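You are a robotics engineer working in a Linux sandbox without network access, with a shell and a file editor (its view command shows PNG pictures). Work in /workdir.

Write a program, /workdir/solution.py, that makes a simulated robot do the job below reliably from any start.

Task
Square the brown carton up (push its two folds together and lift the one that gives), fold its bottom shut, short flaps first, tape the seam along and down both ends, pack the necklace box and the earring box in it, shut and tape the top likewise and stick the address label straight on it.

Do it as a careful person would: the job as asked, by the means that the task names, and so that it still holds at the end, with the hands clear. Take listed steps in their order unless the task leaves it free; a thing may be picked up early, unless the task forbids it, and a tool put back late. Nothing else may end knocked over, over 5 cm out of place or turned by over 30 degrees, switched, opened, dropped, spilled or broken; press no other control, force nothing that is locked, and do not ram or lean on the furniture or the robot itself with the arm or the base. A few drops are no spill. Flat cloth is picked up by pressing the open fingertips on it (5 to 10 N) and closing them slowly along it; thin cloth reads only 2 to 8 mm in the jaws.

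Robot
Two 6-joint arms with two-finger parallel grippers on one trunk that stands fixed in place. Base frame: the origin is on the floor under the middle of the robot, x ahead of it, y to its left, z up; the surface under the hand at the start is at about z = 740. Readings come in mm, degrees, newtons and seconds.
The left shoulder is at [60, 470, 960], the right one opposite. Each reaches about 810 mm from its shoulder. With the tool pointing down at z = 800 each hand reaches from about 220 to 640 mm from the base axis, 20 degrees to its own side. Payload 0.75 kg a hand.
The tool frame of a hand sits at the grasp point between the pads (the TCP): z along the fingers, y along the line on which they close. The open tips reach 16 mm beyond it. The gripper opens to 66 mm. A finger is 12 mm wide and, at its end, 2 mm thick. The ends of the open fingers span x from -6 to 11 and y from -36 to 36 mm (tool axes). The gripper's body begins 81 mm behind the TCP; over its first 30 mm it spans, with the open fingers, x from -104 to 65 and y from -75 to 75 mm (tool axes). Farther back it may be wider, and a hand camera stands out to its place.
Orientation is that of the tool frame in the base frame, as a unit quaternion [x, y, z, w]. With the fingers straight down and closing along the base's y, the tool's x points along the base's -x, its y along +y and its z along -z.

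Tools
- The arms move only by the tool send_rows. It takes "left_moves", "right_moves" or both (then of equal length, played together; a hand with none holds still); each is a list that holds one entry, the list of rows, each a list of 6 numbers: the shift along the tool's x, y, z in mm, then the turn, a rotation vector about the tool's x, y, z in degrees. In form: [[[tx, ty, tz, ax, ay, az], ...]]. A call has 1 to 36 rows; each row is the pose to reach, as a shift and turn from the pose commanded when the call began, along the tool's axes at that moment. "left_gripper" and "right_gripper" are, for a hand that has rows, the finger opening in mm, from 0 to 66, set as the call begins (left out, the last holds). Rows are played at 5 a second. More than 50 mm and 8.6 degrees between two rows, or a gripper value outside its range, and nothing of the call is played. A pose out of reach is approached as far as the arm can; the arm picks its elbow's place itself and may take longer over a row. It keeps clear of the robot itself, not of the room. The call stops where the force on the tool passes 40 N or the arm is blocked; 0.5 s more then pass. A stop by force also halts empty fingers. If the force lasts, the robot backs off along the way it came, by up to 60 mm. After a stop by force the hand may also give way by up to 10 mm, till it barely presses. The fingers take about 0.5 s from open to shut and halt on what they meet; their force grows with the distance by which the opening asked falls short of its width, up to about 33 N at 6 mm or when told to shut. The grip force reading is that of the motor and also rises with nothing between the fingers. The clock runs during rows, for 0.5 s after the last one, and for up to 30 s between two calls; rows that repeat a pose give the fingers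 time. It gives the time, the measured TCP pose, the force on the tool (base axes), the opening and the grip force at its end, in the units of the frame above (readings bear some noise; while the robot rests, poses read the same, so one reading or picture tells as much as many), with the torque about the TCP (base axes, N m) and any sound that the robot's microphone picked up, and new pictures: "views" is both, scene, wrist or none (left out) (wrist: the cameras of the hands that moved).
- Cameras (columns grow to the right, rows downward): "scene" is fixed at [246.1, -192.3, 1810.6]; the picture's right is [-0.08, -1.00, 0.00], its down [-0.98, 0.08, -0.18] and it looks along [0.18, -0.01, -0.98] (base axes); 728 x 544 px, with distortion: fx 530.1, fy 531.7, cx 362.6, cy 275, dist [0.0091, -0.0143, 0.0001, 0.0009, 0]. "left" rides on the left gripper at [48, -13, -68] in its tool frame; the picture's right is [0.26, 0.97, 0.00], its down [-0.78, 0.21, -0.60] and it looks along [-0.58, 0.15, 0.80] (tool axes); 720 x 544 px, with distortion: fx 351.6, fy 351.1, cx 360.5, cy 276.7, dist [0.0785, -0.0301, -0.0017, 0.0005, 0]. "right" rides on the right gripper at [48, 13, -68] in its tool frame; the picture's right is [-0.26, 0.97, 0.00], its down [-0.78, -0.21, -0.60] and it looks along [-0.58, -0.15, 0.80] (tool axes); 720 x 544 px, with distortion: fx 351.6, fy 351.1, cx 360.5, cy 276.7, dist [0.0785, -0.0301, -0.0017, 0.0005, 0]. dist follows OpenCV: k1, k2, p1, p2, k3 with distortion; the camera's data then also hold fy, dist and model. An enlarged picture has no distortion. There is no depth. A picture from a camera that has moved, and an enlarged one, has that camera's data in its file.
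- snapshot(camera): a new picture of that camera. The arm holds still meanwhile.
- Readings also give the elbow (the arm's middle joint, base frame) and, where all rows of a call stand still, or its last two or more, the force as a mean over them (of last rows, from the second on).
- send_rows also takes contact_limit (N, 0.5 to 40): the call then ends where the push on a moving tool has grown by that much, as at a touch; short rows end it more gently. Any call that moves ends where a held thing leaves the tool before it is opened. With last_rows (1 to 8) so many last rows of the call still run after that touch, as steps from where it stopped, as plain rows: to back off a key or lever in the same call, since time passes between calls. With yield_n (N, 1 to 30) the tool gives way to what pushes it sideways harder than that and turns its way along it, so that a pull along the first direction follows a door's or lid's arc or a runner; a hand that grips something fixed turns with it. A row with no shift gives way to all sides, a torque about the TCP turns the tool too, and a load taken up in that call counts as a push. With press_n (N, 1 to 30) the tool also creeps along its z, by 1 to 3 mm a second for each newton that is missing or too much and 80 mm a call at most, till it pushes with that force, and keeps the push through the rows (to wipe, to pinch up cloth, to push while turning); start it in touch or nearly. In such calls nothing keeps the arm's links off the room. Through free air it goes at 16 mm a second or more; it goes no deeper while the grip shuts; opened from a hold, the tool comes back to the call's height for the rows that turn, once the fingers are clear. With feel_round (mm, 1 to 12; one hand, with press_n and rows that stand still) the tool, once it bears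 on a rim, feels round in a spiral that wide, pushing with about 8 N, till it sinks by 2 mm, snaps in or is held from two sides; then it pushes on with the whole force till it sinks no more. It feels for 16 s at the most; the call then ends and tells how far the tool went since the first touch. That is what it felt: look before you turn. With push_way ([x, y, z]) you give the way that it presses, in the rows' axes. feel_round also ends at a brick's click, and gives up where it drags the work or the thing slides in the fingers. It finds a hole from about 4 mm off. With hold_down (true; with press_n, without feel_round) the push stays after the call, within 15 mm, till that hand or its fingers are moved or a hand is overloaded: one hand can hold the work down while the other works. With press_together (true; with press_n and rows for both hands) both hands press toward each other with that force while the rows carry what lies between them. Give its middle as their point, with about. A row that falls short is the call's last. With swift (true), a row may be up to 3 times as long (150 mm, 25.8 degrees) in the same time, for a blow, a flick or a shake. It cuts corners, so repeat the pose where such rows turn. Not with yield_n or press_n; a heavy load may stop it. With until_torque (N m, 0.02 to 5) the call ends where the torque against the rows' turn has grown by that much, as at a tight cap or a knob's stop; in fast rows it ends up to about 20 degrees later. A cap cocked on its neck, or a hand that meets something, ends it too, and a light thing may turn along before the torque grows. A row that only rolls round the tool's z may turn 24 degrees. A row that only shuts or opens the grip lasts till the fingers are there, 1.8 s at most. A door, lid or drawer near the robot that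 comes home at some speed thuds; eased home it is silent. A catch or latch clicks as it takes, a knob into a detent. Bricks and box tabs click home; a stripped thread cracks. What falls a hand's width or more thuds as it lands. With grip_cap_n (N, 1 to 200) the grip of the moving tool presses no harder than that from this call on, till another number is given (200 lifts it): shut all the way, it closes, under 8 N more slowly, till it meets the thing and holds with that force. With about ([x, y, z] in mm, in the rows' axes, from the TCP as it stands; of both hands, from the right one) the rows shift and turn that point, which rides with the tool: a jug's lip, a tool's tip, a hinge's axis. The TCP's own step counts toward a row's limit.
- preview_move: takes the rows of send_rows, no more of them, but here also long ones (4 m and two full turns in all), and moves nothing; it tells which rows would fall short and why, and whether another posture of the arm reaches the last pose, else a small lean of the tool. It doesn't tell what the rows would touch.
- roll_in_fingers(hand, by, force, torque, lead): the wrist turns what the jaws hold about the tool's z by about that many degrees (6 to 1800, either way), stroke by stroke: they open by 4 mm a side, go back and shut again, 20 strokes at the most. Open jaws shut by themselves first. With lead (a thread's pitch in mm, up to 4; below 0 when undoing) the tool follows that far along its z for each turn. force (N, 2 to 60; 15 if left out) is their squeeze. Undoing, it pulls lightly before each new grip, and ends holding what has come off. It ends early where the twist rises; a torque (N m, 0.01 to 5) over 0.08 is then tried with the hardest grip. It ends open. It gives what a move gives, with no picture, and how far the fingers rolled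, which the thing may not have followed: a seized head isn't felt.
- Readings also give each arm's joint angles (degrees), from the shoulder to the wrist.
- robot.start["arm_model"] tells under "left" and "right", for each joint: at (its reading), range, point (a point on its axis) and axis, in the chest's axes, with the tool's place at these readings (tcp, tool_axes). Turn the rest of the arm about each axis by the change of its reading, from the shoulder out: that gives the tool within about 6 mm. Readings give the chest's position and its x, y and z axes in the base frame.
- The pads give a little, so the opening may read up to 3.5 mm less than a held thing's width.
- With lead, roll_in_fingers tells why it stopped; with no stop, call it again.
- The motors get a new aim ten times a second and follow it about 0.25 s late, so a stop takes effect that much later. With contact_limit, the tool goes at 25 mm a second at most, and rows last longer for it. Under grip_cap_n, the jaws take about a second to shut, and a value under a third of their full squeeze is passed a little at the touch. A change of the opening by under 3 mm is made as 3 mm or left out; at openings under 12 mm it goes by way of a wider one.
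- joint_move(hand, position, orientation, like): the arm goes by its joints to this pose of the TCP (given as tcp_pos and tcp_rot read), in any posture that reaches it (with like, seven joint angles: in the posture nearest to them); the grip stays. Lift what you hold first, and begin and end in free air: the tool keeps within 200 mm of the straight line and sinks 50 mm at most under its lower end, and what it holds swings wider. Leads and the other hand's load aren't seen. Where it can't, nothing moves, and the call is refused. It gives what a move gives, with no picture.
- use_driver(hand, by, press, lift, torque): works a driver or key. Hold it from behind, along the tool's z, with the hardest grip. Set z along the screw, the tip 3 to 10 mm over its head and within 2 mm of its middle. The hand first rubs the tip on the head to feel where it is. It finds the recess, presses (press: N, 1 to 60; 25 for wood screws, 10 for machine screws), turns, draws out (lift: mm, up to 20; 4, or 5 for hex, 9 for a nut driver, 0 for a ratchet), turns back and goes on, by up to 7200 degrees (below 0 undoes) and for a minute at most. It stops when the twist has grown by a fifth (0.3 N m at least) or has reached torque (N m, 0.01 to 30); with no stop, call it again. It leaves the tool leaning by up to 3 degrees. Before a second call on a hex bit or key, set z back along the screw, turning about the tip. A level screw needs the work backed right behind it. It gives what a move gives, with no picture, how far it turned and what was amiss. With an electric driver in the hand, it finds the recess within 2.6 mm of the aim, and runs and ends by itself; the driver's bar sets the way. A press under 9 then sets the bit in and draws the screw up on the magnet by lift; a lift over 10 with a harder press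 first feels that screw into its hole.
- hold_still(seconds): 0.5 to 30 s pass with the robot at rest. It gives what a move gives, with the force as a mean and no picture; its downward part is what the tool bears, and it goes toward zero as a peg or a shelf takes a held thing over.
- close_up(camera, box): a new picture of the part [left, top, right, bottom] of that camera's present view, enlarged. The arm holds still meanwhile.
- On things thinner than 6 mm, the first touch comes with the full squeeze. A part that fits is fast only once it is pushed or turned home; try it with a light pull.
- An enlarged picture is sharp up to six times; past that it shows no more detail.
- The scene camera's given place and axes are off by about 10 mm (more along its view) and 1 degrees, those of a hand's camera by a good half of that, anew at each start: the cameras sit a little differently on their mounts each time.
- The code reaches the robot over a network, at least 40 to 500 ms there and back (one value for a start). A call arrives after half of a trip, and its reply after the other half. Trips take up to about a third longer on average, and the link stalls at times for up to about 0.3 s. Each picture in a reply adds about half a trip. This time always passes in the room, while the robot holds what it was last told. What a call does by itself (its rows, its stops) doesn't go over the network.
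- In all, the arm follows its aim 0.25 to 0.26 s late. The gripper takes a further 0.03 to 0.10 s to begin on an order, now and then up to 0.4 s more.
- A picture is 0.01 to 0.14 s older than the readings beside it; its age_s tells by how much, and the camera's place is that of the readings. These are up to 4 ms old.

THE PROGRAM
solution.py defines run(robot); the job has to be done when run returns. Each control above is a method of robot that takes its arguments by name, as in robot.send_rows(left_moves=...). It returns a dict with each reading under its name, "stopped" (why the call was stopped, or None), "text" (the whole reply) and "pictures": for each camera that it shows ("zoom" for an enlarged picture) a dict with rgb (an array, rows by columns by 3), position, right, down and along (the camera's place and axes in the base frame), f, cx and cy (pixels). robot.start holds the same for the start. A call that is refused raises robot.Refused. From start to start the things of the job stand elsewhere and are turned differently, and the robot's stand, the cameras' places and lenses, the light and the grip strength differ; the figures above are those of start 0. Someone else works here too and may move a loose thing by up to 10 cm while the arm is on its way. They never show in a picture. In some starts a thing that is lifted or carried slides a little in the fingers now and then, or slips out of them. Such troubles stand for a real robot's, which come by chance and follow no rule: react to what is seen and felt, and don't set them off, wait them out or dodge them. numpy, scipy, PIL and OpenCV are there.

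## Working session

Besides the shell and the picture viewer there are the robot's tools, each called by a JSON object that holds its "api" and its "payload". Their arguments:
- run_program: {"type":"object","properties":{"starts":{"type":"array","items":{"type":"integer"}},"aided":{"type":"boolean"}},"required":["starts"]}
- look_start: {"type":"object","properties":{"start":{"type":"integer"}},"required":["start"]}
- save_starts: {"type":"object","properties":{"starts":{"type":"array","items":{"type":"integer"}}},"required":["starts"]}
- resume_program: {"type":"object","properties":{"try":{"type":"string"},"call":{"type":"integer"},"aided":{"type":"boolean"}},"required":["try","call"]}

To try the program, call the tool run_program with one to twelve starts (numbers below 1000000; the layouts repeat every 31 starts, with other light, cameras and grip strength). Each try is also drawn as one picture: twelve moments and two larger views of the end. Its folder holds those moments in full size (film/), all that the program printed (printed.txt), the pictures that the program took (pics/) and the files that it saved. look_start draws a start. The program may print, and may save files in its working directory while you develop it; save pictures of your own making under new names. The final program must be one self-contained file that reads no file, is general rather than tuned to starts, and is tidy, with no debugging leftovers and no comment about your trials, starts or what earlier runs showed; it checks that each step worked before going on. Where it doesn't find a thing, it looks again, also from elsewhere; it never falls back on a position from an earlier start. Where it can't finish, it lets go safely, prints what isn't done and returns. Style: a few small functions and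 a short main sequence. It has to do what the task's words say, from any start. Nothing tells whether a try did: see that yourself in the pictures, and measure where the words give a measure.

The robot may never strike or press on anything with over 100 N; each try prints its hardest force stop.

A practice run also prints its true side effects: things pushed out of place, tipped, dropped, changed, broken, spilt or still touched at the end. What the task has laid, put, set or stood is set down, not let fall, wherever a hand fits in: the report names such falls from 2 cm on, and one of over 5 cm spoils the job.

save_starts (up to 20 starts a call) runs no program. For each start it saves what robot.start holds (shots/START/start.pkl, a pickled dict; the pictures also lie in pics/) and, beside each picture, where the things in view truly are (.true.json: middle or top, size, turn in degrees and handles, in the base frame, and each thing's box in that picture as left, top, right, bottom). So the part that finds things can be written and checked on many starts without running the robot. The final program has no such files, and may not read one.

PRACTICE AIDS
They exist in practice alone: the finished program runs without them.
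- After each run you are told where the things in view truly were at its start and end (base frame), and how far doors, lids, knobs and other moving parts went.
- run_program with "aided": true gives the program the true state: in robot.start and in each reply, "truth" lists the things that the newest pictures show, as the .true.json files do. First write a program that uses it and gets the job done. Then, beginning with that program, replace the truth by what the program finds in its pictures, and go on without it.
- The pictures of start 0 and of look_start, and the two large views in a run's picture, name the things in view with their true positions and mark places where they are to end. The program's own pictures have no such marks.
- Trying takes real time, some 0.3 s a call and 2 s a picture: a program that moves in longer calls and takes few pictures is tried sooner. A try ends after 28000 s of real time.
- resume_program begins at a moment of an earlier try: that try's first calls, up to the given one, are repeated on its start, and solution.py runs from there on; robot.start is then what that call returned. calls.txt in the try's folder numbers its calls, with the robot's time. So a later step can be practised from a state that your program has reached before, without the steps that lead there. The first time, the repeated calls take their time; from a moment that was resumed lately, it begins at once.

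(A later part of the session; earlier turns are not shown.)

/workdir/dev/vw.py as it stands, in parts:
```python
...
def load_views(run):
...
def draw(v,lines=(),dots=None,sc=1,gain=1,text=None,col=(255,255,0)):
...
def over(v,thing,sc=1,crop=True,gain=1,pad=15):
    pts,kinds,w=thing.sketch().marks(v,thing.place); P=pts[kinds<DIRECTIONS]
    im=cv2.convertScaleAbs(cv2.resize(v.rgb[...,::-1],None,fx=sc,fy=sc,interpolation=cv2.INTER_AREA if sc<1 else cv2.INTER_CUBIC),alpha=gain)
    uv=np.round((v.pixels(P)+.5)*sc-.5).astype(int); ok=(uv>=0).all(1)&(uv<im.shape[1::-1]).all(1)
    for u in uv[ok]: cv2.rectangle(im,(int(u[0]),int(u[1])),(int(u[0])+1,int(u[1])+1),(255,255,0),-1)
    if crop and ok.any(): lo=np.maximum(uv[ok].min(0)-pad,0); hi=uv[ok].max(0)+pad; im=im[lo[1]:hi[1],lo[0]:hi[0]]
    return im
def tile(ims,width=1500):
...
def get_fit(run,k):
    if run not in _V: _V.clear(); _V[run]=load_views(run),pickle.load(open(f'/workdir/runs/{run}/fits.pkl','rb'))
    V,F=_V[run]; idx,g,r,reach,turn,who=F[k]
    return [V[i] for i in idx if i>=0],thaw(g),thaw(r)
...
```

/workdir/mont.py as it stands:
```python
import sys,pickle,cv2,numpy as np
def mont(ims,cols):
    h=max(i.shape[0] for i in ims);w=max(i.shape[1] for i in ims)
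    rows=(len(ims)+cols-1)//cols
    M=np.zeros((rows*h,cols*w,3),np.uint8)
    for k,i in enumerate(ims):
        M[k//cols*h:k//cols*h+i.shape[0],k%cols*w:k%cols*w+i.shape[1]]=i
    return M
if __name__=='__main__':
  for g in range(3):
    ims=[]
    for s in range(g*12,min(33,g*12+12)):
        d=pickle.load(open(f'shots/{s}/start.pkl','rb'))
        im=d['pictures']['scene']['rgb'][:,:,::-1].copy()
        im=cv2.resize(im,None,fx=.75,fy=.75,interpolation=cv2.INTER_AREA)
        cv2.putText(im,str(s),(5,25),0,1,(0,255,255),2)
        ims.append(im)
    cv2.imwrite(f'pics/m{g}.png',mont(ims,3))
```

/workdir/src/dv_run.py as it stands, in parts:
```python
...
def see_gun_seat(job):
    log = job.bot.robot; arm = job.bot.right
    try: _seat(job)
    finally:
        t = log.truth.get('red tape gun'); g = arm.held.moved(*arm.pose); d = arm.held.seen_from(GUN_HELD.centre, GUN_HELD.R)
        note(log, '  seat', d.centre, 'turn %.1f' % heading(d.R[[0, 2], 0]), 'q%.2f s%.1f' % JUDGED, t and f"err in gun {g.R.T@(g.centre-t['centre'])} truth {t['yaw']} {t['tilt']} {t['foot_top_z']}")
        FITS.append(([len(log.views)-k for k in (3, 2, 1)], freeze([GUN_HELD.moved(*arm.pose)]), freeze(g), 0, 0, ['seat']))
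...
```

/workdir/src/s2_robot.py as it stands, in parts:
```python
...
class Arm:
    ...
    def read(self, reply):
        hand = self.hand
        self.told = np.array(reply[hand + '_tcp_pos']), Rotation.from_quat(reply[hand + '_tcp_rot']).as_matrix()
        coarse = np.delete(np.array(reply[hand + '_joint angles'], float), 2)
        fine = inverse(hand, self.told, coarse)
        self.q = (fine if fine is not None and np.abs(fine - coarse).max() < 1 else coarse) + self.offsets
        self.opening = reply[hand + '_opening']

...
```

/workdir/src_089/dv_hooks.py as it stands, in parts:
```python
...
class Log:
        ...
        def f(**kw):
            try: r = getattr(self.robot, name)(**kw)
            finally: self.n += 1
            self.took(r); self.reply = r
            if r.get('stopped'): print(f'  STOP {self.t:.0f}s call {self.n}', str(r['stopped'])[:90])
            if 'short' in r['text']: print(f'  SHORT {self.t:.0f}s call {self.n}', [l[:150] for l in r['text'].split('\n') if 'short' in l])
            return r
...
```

View /workdir/pics/a.png

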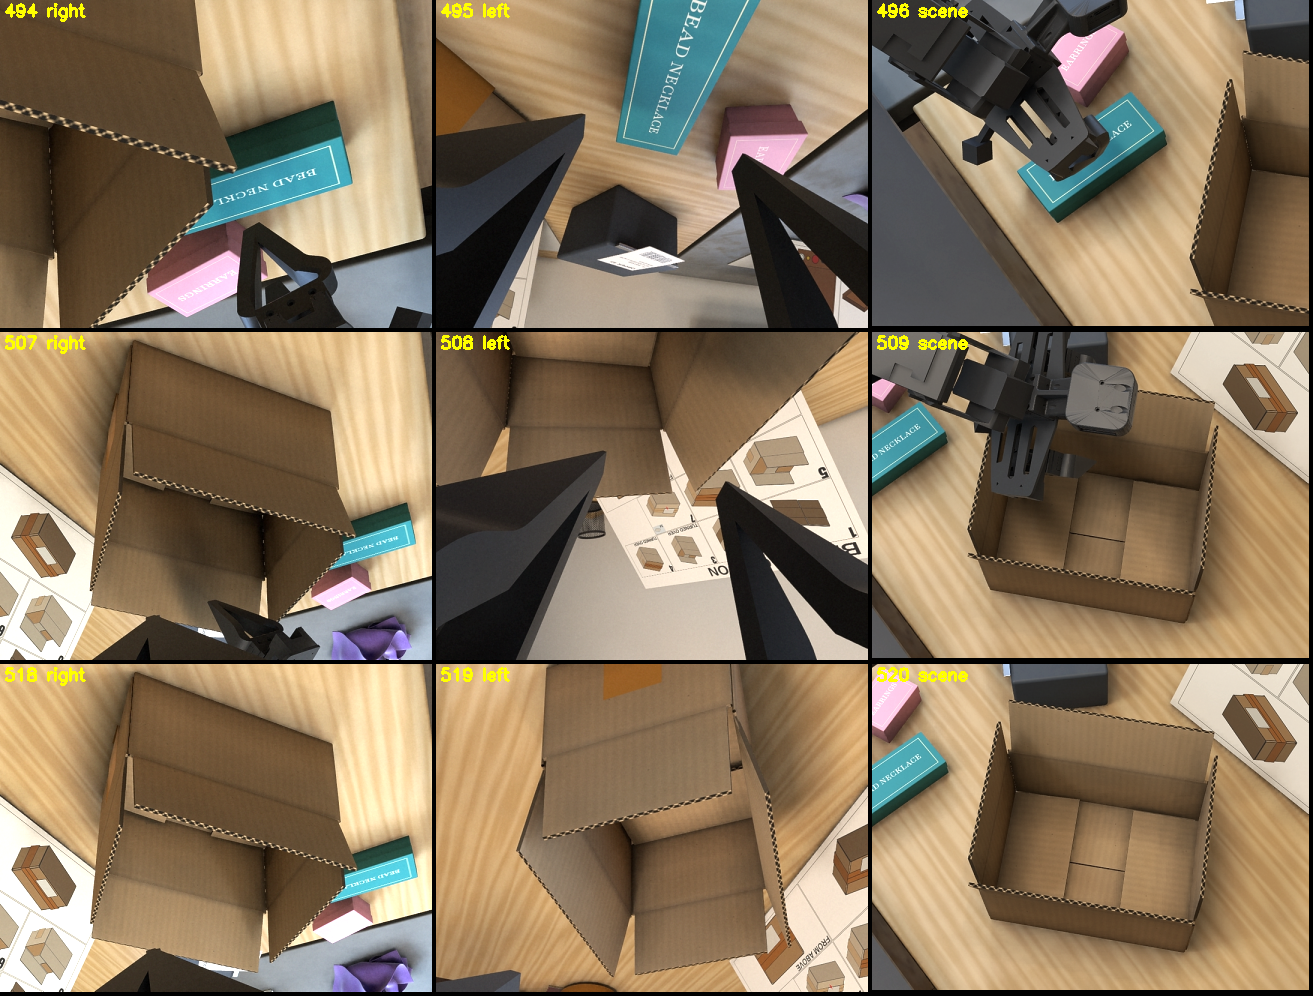

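```bash
cd /workdir && cat > /tmp/a.py <<'E'
exec(open('/workdir/dev/vw.py').read())
V=load_views('090_start7')
ims=[draw(V[i],sc=.5,gain=1.1,text=f'{V[i].call} {V[i].camera}') for i in (120,167,170,171)]
for k in (32,36,53):
    vs,g,r=get_fit('090_start7',k); ims+=[over(v,r,.55,gain=1.2) for v in vs]
tile(ims)
E
python3 /tmp/a.py
```

```text
(no output)
```

View /workdir/pics/a.png

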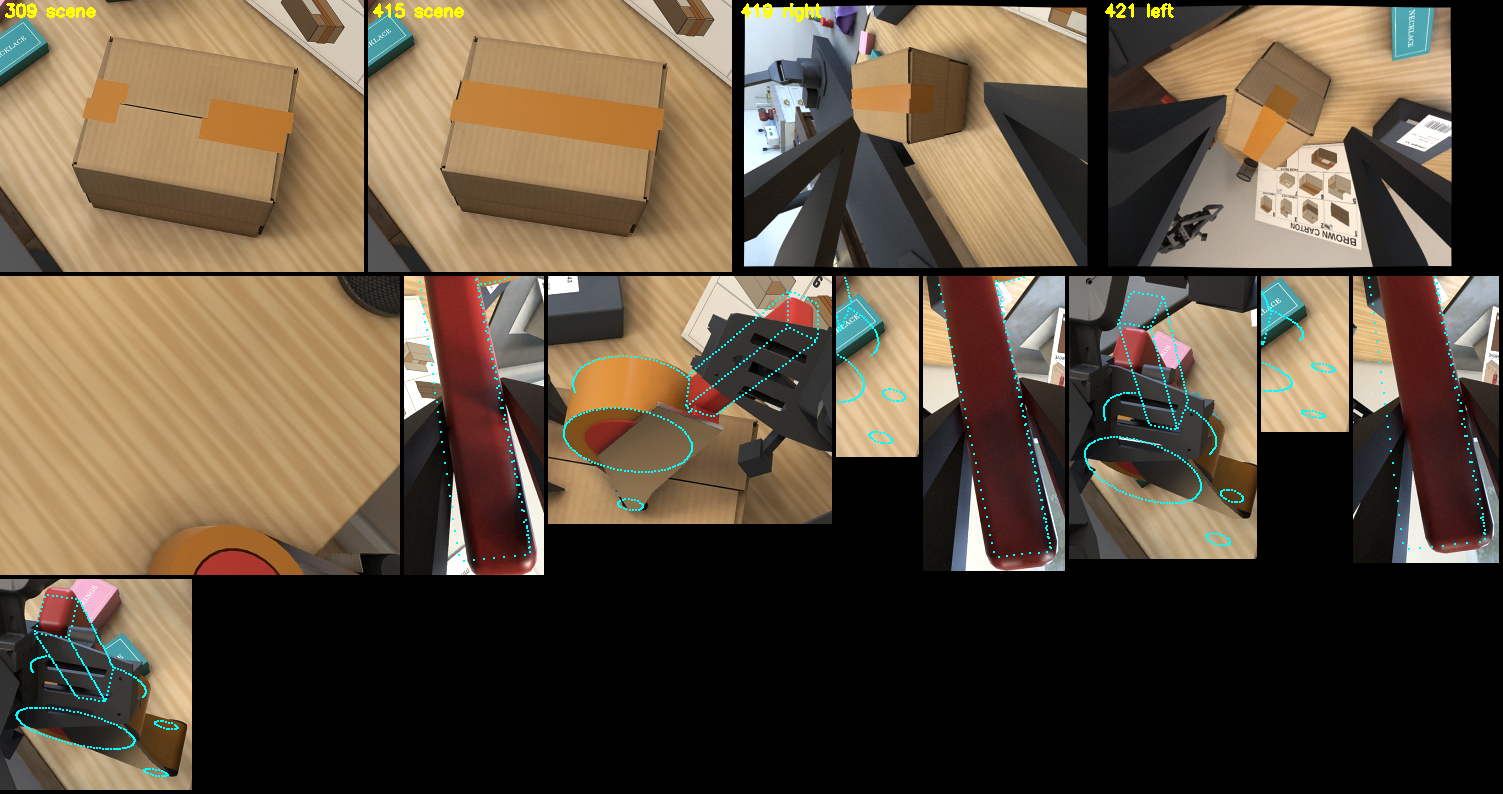

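```bash
cd /workdir && for s in 13 5 0 11 21 9 2; do echo "--- $s"; grep -E "seat|roll |taped|TROUBLE|TAPE_" runs/090_start$s/log.txt | grep -v "plan\|tape_near_half<\|tape_far_half<" | sed -e 's/  */ /g' -e 's/\[ /[/g' -e 's/\.0\b//g' -e 's/^\([0-9]*\) [0-9]*s/\1/' -e 's/ truth.*//' -e 's/err in gun/err/' -e 's/^[0-9]* roll (\(-*[0-9]*\)[.0-9]*, \([0-9]*\)[.0-9]*) rips/(\1,\2)/' -e 's/^[0-9]* taped.* \(True\|False\) view/\1/' -e 's/TROUBLE \(.\{50\}\).*/TR \1/' -e 's/TAPE_//; s/_HALF//' | tr '\n' ';' | sed 's/;\([0-9]* \(FAR\|NEAR\)\)/\n\1/g'; echo; done
```

```text
--- 13
196 FAR;235 seat [-1.8 -0. 10. ] turn 3.1 q0.72 s1.1 err [-3.1 6.2 -2.3];(102,64) 4 e [-6.2 -1.4 2.4];(120,46) 1 e [-1.2 -3.5 -1.8];(122,2) 2 e [-3. -1.1 -1. ]
246 NEAR;256 seat [8.6 -0. 13.7] turn 4.8 q0.41 s0.6 err [3.7 10. -2.7];(-120,4) 1 e [-0.6 -1.9 0.1];(-122,46) 1 e [0.5 0.2 1. ];(30,64) 5 e [-0.5 -3.7 0.2];True 118;True 119;True 120;True 121;355 TR Trouble('slide shut did not work') ['turn_carton:2;435 TR Trouble('slide shut did not work') ['turn_carton:2;515 TR Trouble('slide shut did not work') ['turn_carton:2;
--- 5
200 TR Trouble('square up did not work') ['square_carton:
313 FAR;351 seat [0.7 0. 10.4] turn 3.1 q0.61 s1.1 err [-3.2 2.5 0.6];(102,64) 4 e [-3.4 -0.4 5.6];(120,46) 1 e [0.5 -3.3 3. ];(122,2) 2 e [-1.6 -0.6 3.4]
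362 NEAR;370 seat [4.1 0. 13.1] turn 3.2 q0.36 s0.4 err [-3.1 7.1 -1.8];(-120,4) 1 e [2. -1.1 3.5];(-122,46) 1 e [0.6 -0.1 0.9];(30,64) 4 e [-5.6 -1.5 5.5];True 160;True 161;True 162;True 163;467 TR Trouble('slide shut did not work') ['turn_carton:2;544 TR Trouble('slide shut did not work') ['turn_carton:2;621 TR Trouble('slide shut did not work') ['turn_carton:2;
--- 0
107 TR Trouble('the necklace box is not between the finge
301 FAR;340 seat [-0.1 -0. 12.1] turn 5.8 q0.54 s1 err [-8.9 -1.8 -5.3];(102,64) 4 e [-5.5 -0.9 5. ];(120,46) 1 e [0.9 -3.2 0.7];(122,2) 2 e [-2.2 -0.1 -2.5]
351 NEAR;362 seat [9.7 -0. 19.3] turn 11.3 q0.35 s0.3 err [1.7 4.3 -0.4];(-120,4) 1 e [1. -3.8 2.8];363 TR NoWay('the right hand does not reach [293. 32. 116;401 TR Lost('the tape gun is not seen') ['recover:2172', ;
--- 11
202 FAR;237 seat [2.4 0. 7.8] turn 4.1 q0.60 s1.4 err [-0.4 4.7 -5.9];(102,64) 3 e [-4.2 -2. 2.2];(120,46) 0 e [-6.6 -1.2 1.7];(122,2) 2 e [-3.6 -0.2 -0.8]
248 NEAR;259 seat [2.4 0. 7.8] turn 4.1 q0.24 s0.8 err [-4.8 13.4 -12.1];259 TR Dropped('the tape gun is not seen in the hand') [';False 120;False 121
285 FAR;305 TR Dropped('stopped in row 16 (right hand): the held ;False 142;False 143
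327 FAR;352 seat [1. 0. 5.6] turn 4.7 q0.61 s1.4 err [-1.4 4.9 -5.6];(102,64) 4 e [-5.7 -2.5 4.5];(120,46) 1 e [0.8 -3.9 1.7];(122,2) 1 e [-1.4 -0.9 0.2]
363 NEAR;372 seat [5. -0. 11.] turn 12.4 q0.46 s0.7 err [-1.5 7.8 -6.3];(-120,4) 0 e [0.9 -2.9 -1.3];373 TR NoWay('the right hand does not reach [317. 35. 115;
--- 21
201 TR Trouble('square up did not work') ['square_carton:
319 FAR;361 seat [-2.5 -0. 7.5] turn 1.9 q0.69 s1.1 err [-7.1 -3.5 0.9];(102,64) 4 e [-3.9 -2. 3.7];(120,46) 1 e [-0.6 -5.1 2.2];(122,2) 2 e [-2.5 -1. -0.9]
372 NEAR;381 seat [5.6 -0. 9.5] turn 3.2 q0.44 s0.5 err [-0.6 -0.5 1.4];(-120,4) 1 e [-1.3 -2.1 -1.1];(-122,46) 2 e [0.3 1. -2.2];(30,64) 4 e [-3.9 -3.5 1.8];True 168;True 169;True 170;True 171;478 TR Trouble('slide shut did not work') ['turn_carton:2;556 TR Trouble('slide shut did not work') ['turn_carton:2;625 TR Trouble('slide shut did not work') ['turn_carton:2;
--- 9
233 FAR;271 seat [3.8 0. 9. ] turn 3.6 q0.74 s1.4 err [-2.2 -1.2 0.9];(102,64) 3 e [-1.4 -1.4 0.7];(120,46) 1 e [-3.8 -2.6 2.4];(122,2) 2 e [-3.1 -0.6 -1.1]
282 NEAR;290 seat [-1.8 -0. 14.7] turn -8.3 q0.35 s1 err [-7.8 2.6 0.6];(-120,4) 0 e [-2.2 -3. 0.4];(-122,46) 0 e [-0.6 -0. -0.9];(-120,4) 0 e [-0.3 -2.4 0.6];(-122,46) 1 e [-0.6 -0.9 -1.3];(-120,4) 0 e [0.9 -3. -0.5];(-122,46) 1 e [-0.7 -0.4 -0.4];(30,64) 1 e [-2.5 -2.7 -4. ];False 130;False 131;325 TR Trouble('a part of the seam has no tape') ['shut_a;False 144;False 145
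341 FAR;367 seat [4.6 0. -6.2] turn 6.4 q0.74 s1.2 err [-5.6 -0. 1.2];(102,64) 3 e [-3.4 -3. 4.6];370 TR NoWay('the right hand does not reach [582. -260. 1;False 167;False 168
395 FAR;420 seat [2.9 0. 10.6] turn 3.6 q0.77 s1.4 err [-3.6 -0.7 1.5];(102,64) 4 e [-3.3 -2.7 3.6];(120,46) 1 e [-2. -4.1 2.1];(122,2) 2 e [-2.4 -2.1 -0.3]
431 NEAR;442 seat [-2.1 0. 11. ] turn -8.6 q0.28 s0.9 err [-9. 3.5 -3.9];(-120,4) 0 e [0.1 -1.5 0.8];(-122,46) 0 e [-0.4 1. 0.2];(-120,4) 0 e [1.2 -1.9 0.7];(-122,46) 1 e [0.1 0.2 -0.2];(-120,4) 0 e [2.5 -2. 0.7];(-122,46) 1 e [-0.6 -0.6 -0.5];(30,64) 3 e [-6.3 -4.7 13.8];475 TR Trouble('a part of the seam has no tape') ['shut_a;
--- 2
199 FAR;241 seat [9.6 0. 14. ] turn 6.2 q0.58 s1.4 err [1.5 4.2 -5.8];(102,64) 3 e [2.4 -2.4 -5.2];(120,46) 1 e [-3.1 -3.4 2.9];(122,2) 2 e [-2.1 -0.2 0.3]
252 NEAR;255 TR Lost('the carton is not seen') ['shut_and_tape:209;False 122;False 123
280 FAR;305 seat [2.5 -0. 10. ] turn 4.6 q0.58 s1.4 err [-4.7 3.9 -5.6];(102,64) 3 e [2.5 -1.6 -9.1];(120,46) 1 e [-6.8 -2. 5.9];(122,2) 0 e [-4. -3.7 17.9];(120,46) 0 e [-8.2 -2.2 2.6];(122,2) 2 e [-2.8 0. 0.2]
319 NEAR;330 seat [-6.1 -0. 12.9] turn 4.3 q0.39 s0.8 err [-15.6 10.7 -6.3];(-120,4) 0 e [2.8 -1.9 -0. ];(-122,46) 1 e [1. 0.7 0.7];(-120,4) 0 e [2.6 -2.5 0.3];(-122,46) 1 e [1. 0.4 -1.1];(30,64) 0 e [-4.6 -6.5 17.3];False 149;False 150;359 TR Trouble('a part of the seam has no tape') ['shut_a;False 169;False 170
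393 FAR;418 seat [8.5 0. 11. ] turn 5.2 q0.60 s1.4 err [1.6 3.4 -5.4];(102,64) 3 e [1.3 -2.3 -8. ];(120,46) 0 e [-11. -0.6 5.2];(122,2) 0 e [-12.8 0.7 25.5];424 TR NoWay('the right hand does not reach [604. -323. 1;
```

```bash
cd /workdir && cat > /tmp/a.py <<'E'
exec(open('/workdir/dev/vw.py').read())
ims=[]
for s in (2,7,9):
    run=f'090_start{s}'; F=pickle.load(open(f'/workdir/runs/{run}/fits.pkl','rb'))
    for k in [k for k,f in enumerate(F) if f[5]==['seat']][:2]:
        vs,g,r=get_fit(run,k); v=[v for v in vs if v.camera=='right' and v.call>=vs[-1].call-2][-1]
        ims.append(over(v,r,.68,crop=False,gain=1.3)); print(s,k,v.size,v.K[0,0],v.arms['right'][1])
tile(ims)
E
python3 /tmp/a.py
```

```text
2 31 [720 546] 364.9 21.6
2 42 [720 546] 364.9 21.6
7 32 [720 546] 364.9 21.9
7 36 [720 546] 364.9 21.9
9 34 [720 546] 364.9 21.7
9 38 [720 546] 364.9 22.0
```

View /workdir/pics/a.png

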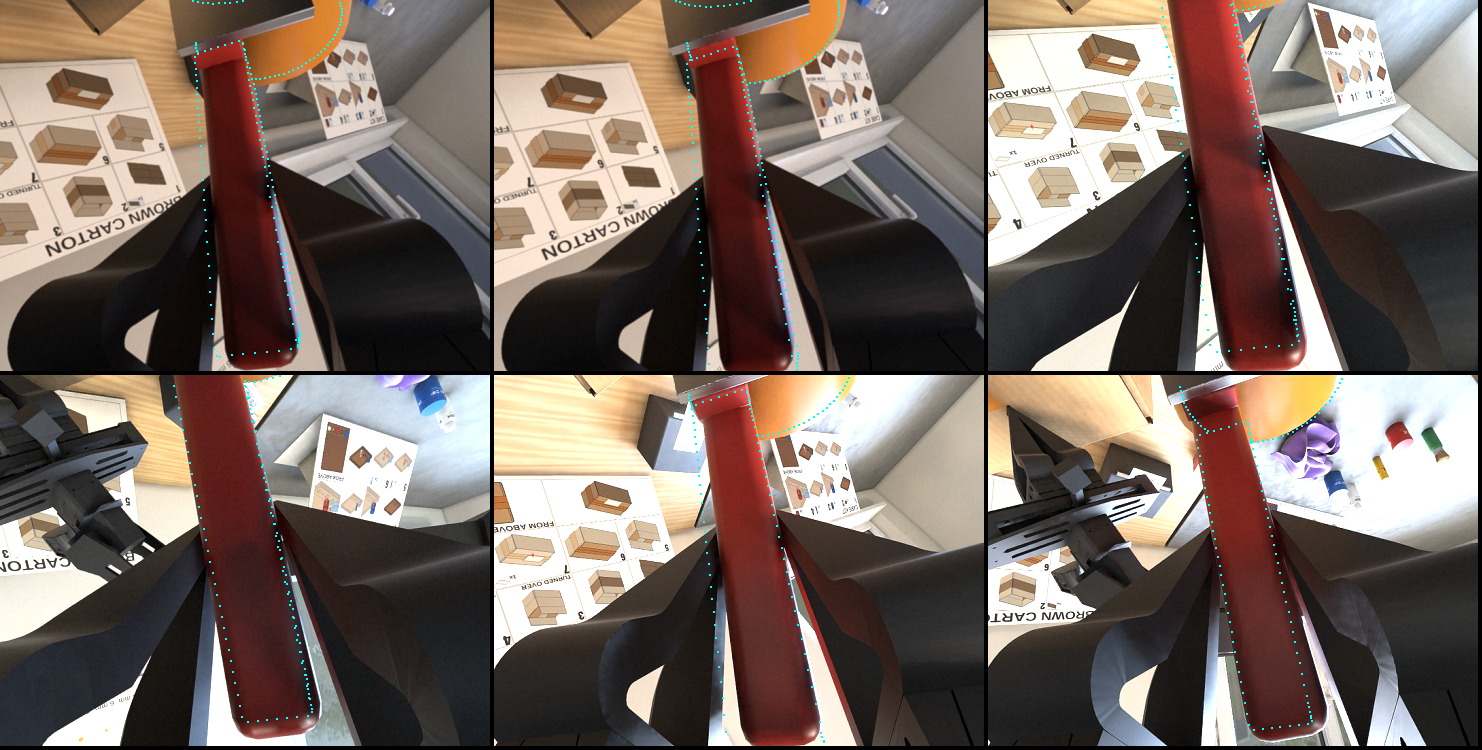

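```bash
cd /workdir && ls -la src dev && wc -l src/*.py && cat mkr mks lg
```

```text
dev:
total 2168
drwxr-xr-x  2 agent agent   4096 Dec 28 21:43 .
drwxr-xr-x 11 agent agent   4096 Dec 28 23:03 ..
-rw-r--r--  1 agent agent   1402 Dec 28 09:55 cal1.py
-rw-r--r--  1 agent agent   3260 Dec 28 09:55 cal2.py
-rw-r--r--  1 agent agent   2494 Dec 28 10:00 cal3.py
-rw-r--r--  1 agent agent 955151 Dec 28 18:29 caldata.pkl
-rw-r--r--  1 agent agent   6045 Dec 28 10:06 calib.py
-rw-r--r--  1 agent agent   9467 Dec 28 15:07 col.py
-rw-r--r--  1 agent agent   1338 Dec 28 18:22 colstat.py
-rw-r--r--  1 agent agent    170 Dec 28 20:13 d1.py
-rw-r--r--  1 agent agent   1002 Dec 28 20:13 d2.py
-rw-r--r--  1 agent agent   1249 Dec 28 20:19 d3.py
-rw-r--r--  1 agent agent   1864 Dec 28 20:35 d4.py
-rw-r--r--  1 agent agent    531 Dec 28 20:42 d5.py
-rw-r--r--  1 agent agent    279 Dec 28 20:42 d6.py
-rw-r--r--  1 agent agent    772 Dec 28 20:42 d7.py
-rw-r--r--  1 agent agent    431 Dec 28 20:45 d8.py
-rw-r--r--  1 agent agent   5997 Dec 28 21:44 dry.py
-rw-r--r--  1 agent agent   1723 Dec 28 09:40 e1.py
-rw-r--r--  1 agent agent   1149 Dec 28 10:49 e10.py
-rw-r--r--  1 agent agent   1048 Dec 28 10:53 e11.py
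-rw-r--r--  1 agent agent   1716 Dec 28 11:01 e12.py
-rw-r--r--  1 agent agent   2573 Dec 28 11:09 e13.py
-rw-r--r--  1 agent agent   2460 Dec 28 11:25 e14.py
-rw-r--r--  1 agent agent   1042 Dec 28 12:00 e15.py
-rw-r--r--  1 agent agent    917 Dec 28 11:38 e16.py
-rw-r--r--  1 agent agent    670 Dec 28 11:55 e17.py
-rw-r--r--  1 agent agent   1397 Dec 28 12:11 e18.py
-rw-r--r--  1 agent agent   1157 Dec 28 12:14 e19.py
-rw-r--r--  1 agent agent   1530 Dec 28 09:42 e2.py
-rw-r--r--  1 agent agent   1202 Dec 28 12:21 e20.py
-rw-r--r--  1 agent agent   1107 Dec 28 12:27 e21.py
-rw-r--r--  1 agent agent    478 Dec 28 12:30 e22.py
-rw-r--r--  1 agent agent   1704 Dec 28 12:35 e23.py
-rw-r--r--  1 agent agent   1540 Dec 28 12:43 e24.py
-rw-r--r--  1 agent agent    930 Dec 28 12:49 e25.py
-rw-r--r--  1 agent agent   1107 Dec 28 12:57 e26.py
-rw-r--r--  1 agent agent    987 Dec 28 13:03 e27.py
-rw-r--r--  1 agent agent    383 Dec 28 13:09 e28.py
-rw-r--r--  1 agent agent    834 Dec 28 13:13 e29.py
-rw-r--r--  1 agent agent   1835 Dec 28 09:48 e3.py
-rw-r--r--  1 agent agent   1205 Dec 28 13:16 e30.py
-rw-r--r--  1 agent agent    550 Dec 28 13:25 e31.py
-rw-r--r--  1 agent agent    840 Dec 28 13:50 e32.py
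-rw-r--r--  1 agent agent   1499 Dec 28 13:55 e33.py
-rw-r--r--  1 agent agent   1038 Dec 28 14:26 e34.py
-rw-r--r--  1 agent agent   1102 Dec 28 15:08 e35.py
-rw-r--r--  1 agent agent    968 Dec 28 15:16 e36.py
-rw-r--r--  1 agent agent   1108 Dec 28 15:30 e37.py
-rw-r--r--  1 agent agent    946 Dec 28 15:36 e38.py
-rw-r--r--  1 agent agent    860 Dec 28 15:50 e39.py
-rw-r--r--  1 agent agent    949 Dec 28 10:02 e4.py
-rw-r--r--  1 agent agent    653 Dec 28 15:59 e40.py
-rw-r--r--  1 agent agent   1414 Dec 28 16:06 e41.py
-rw-r--r--  1 agent agent   1026 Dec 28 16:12 e42.py
-rw-r--r--  1 agent agent   1295 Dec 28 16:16 e43.py
-rw-r--r--  1 agent agent   1171 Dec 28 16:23 e44.py
-rw-r--r--  1 agent agent    520 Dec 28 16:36 e45.py
-rw-r--r--  1 agent agent   1104 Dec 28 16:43 e46.py
-rw-r--r--  1 agent agent    829 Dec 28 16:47 e47.py
-rw-r--r--  1 agent agent   1269 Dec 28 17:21 e48.py
-rw-r--r--  1 agent agent    740 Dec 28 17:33 e49.py
-rw-r--r--  1 agent agent    313 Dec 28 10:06 e5.py
-rw-r--r--  1 agent agent   1067 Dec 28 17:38 e50.py
-rw-r--r--  1 agent agent    789 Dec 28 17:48 e51.py
-rw-r--r--  1 agent agent    636 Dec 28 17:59 e52.py
-rw-r--r--  1 agent agent    258 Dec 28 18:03 e53.py
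-rw-r--r--  1 agent agent    893 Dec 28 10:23 e6.py
-rw-r--r--  1 agent agent    852 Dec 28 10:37 e7.py
-rw-r--r--  1 agent agent   1267 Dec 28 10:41 e8.py
-rw-r--r--  1 agent agent    962 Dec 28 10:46 e9.py
-rw-r--r--  1 agent agent    361 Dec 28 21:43 ed.py
-rw-r--r--  1 agent agent   1487 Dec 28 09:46 id.py
-rw-r--r--  1 agent agent   1403 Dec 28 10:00 id2.py
-rw-r--r--  1 agent agent   1671 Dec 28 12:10 k1.py
-rw-r--r--  1 agent agent   5888 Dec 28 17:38 k2.py
-rw-r--r--  1 agent agent   4852 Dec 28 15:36 k3.py
-rw-r--r--  1 agent agent   5720 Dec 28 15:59 k4.py
-rw-r--r--  1 agent agent   1686 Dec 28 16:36 k5.py
-rw-r--r--  1 agent agent   2492 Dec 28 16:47 k6.py
-rw-r--r--  1 agent agent   2649 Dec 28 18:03 k7.py
-rw-r--r--  1 agent agent   1609 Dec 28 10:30 lay.py
-rw-r--r--  1 agent agent  12125 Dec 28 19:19 layouts.pkl
-rw-r--r--  1 agent agent 800870 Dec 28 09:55 leaf.png
-rw-r--r--  1 agent agent   3518 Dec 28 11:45 lib0.py
-rw-r--r--  1 agent agent   9748 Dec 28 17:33 lib1.py
-rw-r--r--  1 agent agent    341 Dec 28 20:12 m1.py
-rw-r--r--  1 agent agent   1578 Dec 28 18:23 p1.py
-rw-r--r--  1 agent agent    414 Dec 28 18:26 p2.py
-rw-r--r--  1 agent agent   1127 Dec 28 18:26 p3.py
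-rw-r--r--  1 agent agent   1693 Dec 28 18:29 p4.py
-rw-r--r--  1 agent agent   1388 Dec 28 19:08 p5.py
-rw-r--r--  1 agent agent    447 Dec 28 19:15 p6.py
-rw-r--r--  1 agent agent    865 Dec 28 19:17 p7.py
-rw-r--r--  1 agent agent   1209 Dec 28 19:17 p8.py
-rw-r--r--  1 agent agent    540 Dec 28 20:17 q1.py
-rw-r--r--  1 agent agent    526 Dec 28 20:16 q2.py
-rw-r--r--  1 agent agent    669 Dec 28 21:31 t1.py
-rw-r--r--  1 agent agent   1008 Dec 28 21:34 t2.py
-rw-r--r--  1 agent agent   2111 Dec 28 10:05 t_cal.py
-rw-r--r--  1 agent agent   1529 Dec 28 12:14 tools.py
-rw-r--r--  1 agent agent   1077 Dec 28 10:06 vis0.py
-rw-r--r--  1 agent agent   3660 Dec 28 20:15 vw.py

src:
total 144
drwxr-xr-x  2 agent agent  4096 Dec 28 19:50 .
drwxr-xr-x 11 agent agent  4096 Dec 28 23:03 ..
-rw-r--r--  1 agent agent  1493 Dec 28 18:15 dv_hooks.py
-rw-r--r--  1 agent agent  8554 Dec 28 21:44 dv_run.py
-rw-r--r--  1 agent agent  1381 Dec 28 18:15 dv_survey.py
-rw-r--r--  1 agent agent  5775 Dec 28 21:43 s1_geometry.py
-rw-r--r--  1 agent agent  9830 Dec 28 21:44 s2_robot.py
-rw-r--r--  1 agent agent  8871 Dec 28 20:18 s3_room.py
-rw-r--r--  1 agent agent  6468 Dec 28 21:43 s4_calib.py
-rw-r--r--  1 agent agent 10588 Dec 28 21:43 s5_vision.py
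-rw-r--r--  1 agent agent  8989 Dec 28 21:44 s6_things.py
-rw-r--r--  1 agent agent  7676 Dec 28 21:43 s7_senses.py
-rw-r--r--  1 agent agent 24295 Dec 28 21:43 s8_a_carton.py
-rw-r--r--  1 agent agent 11698 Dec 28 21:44 s8_b_tape.py
-rw-r--r--  1 agent agent  5339 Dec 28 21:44 s9_main.py
    28 src/dv_hooks.py
   131 src/dv_run.py
    20 src/dv_survey.py
   194 src/s1_geometry.py
   198 src/s2_robot.py
   205 src/s3_room.py
   132 src/s4_calib.py
   207 src/s5_vision.py
   207 src/s6_things.py
   148 src/s7_senses.py
   486 src/s8_a_carton.py
   266 src/s8_b_tape.py
   155 src/s9_main.py
  2377 total
#!/bin/sh
# ./mkr [RUN CALL] ; env LAST, RECOVER
cd /workdir; R=None; [ -n "$1" ] && R="('$1', $2)"
(cat src/s[0-9]_*.py src/dv_hooks.py src/dv_run.py; echo "RESUME = $R; LAST = ${LAST:-len(STEPS)}; RECOVER = ${RECOVER:-2}"; [ -n "$EXTRA" ] && cat src/dv_$EXTRA.py) > solution.py; python3 -m py_compile solution.py
#!/bin/sh
cd /workdir; cat src/s[0-9]_*.py $(for f in "$@"; do echo src/dv_$f.py; done) > solution.py; python3 -m py_compile solution.py
#!/bin/sh
# ./lg RUN FROMCALL TOCALL [grep -v pattern]
awk -v a=$2 -v b=$3 '$1>=a && $1<=b' /workdir/runs/$1/log.txt | grep -v "${4:-   plan }" | sed -e 's/  */ /g' -e 's/\[ /[/g' -e 's/\. / /g' -e 's/\.\]/]/g' -e 's/\.0\b//g' -e 's/, /,/g' -e 's/ shear [0-9]*\/None//' -e 's/tilt 90 //' -e 's/engage</e</; s/leave</l</; s/ carton / /' -e 's/^\([0-9]*\) [0-9]*s/\1/' | cut -c1-${W:-150}
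```

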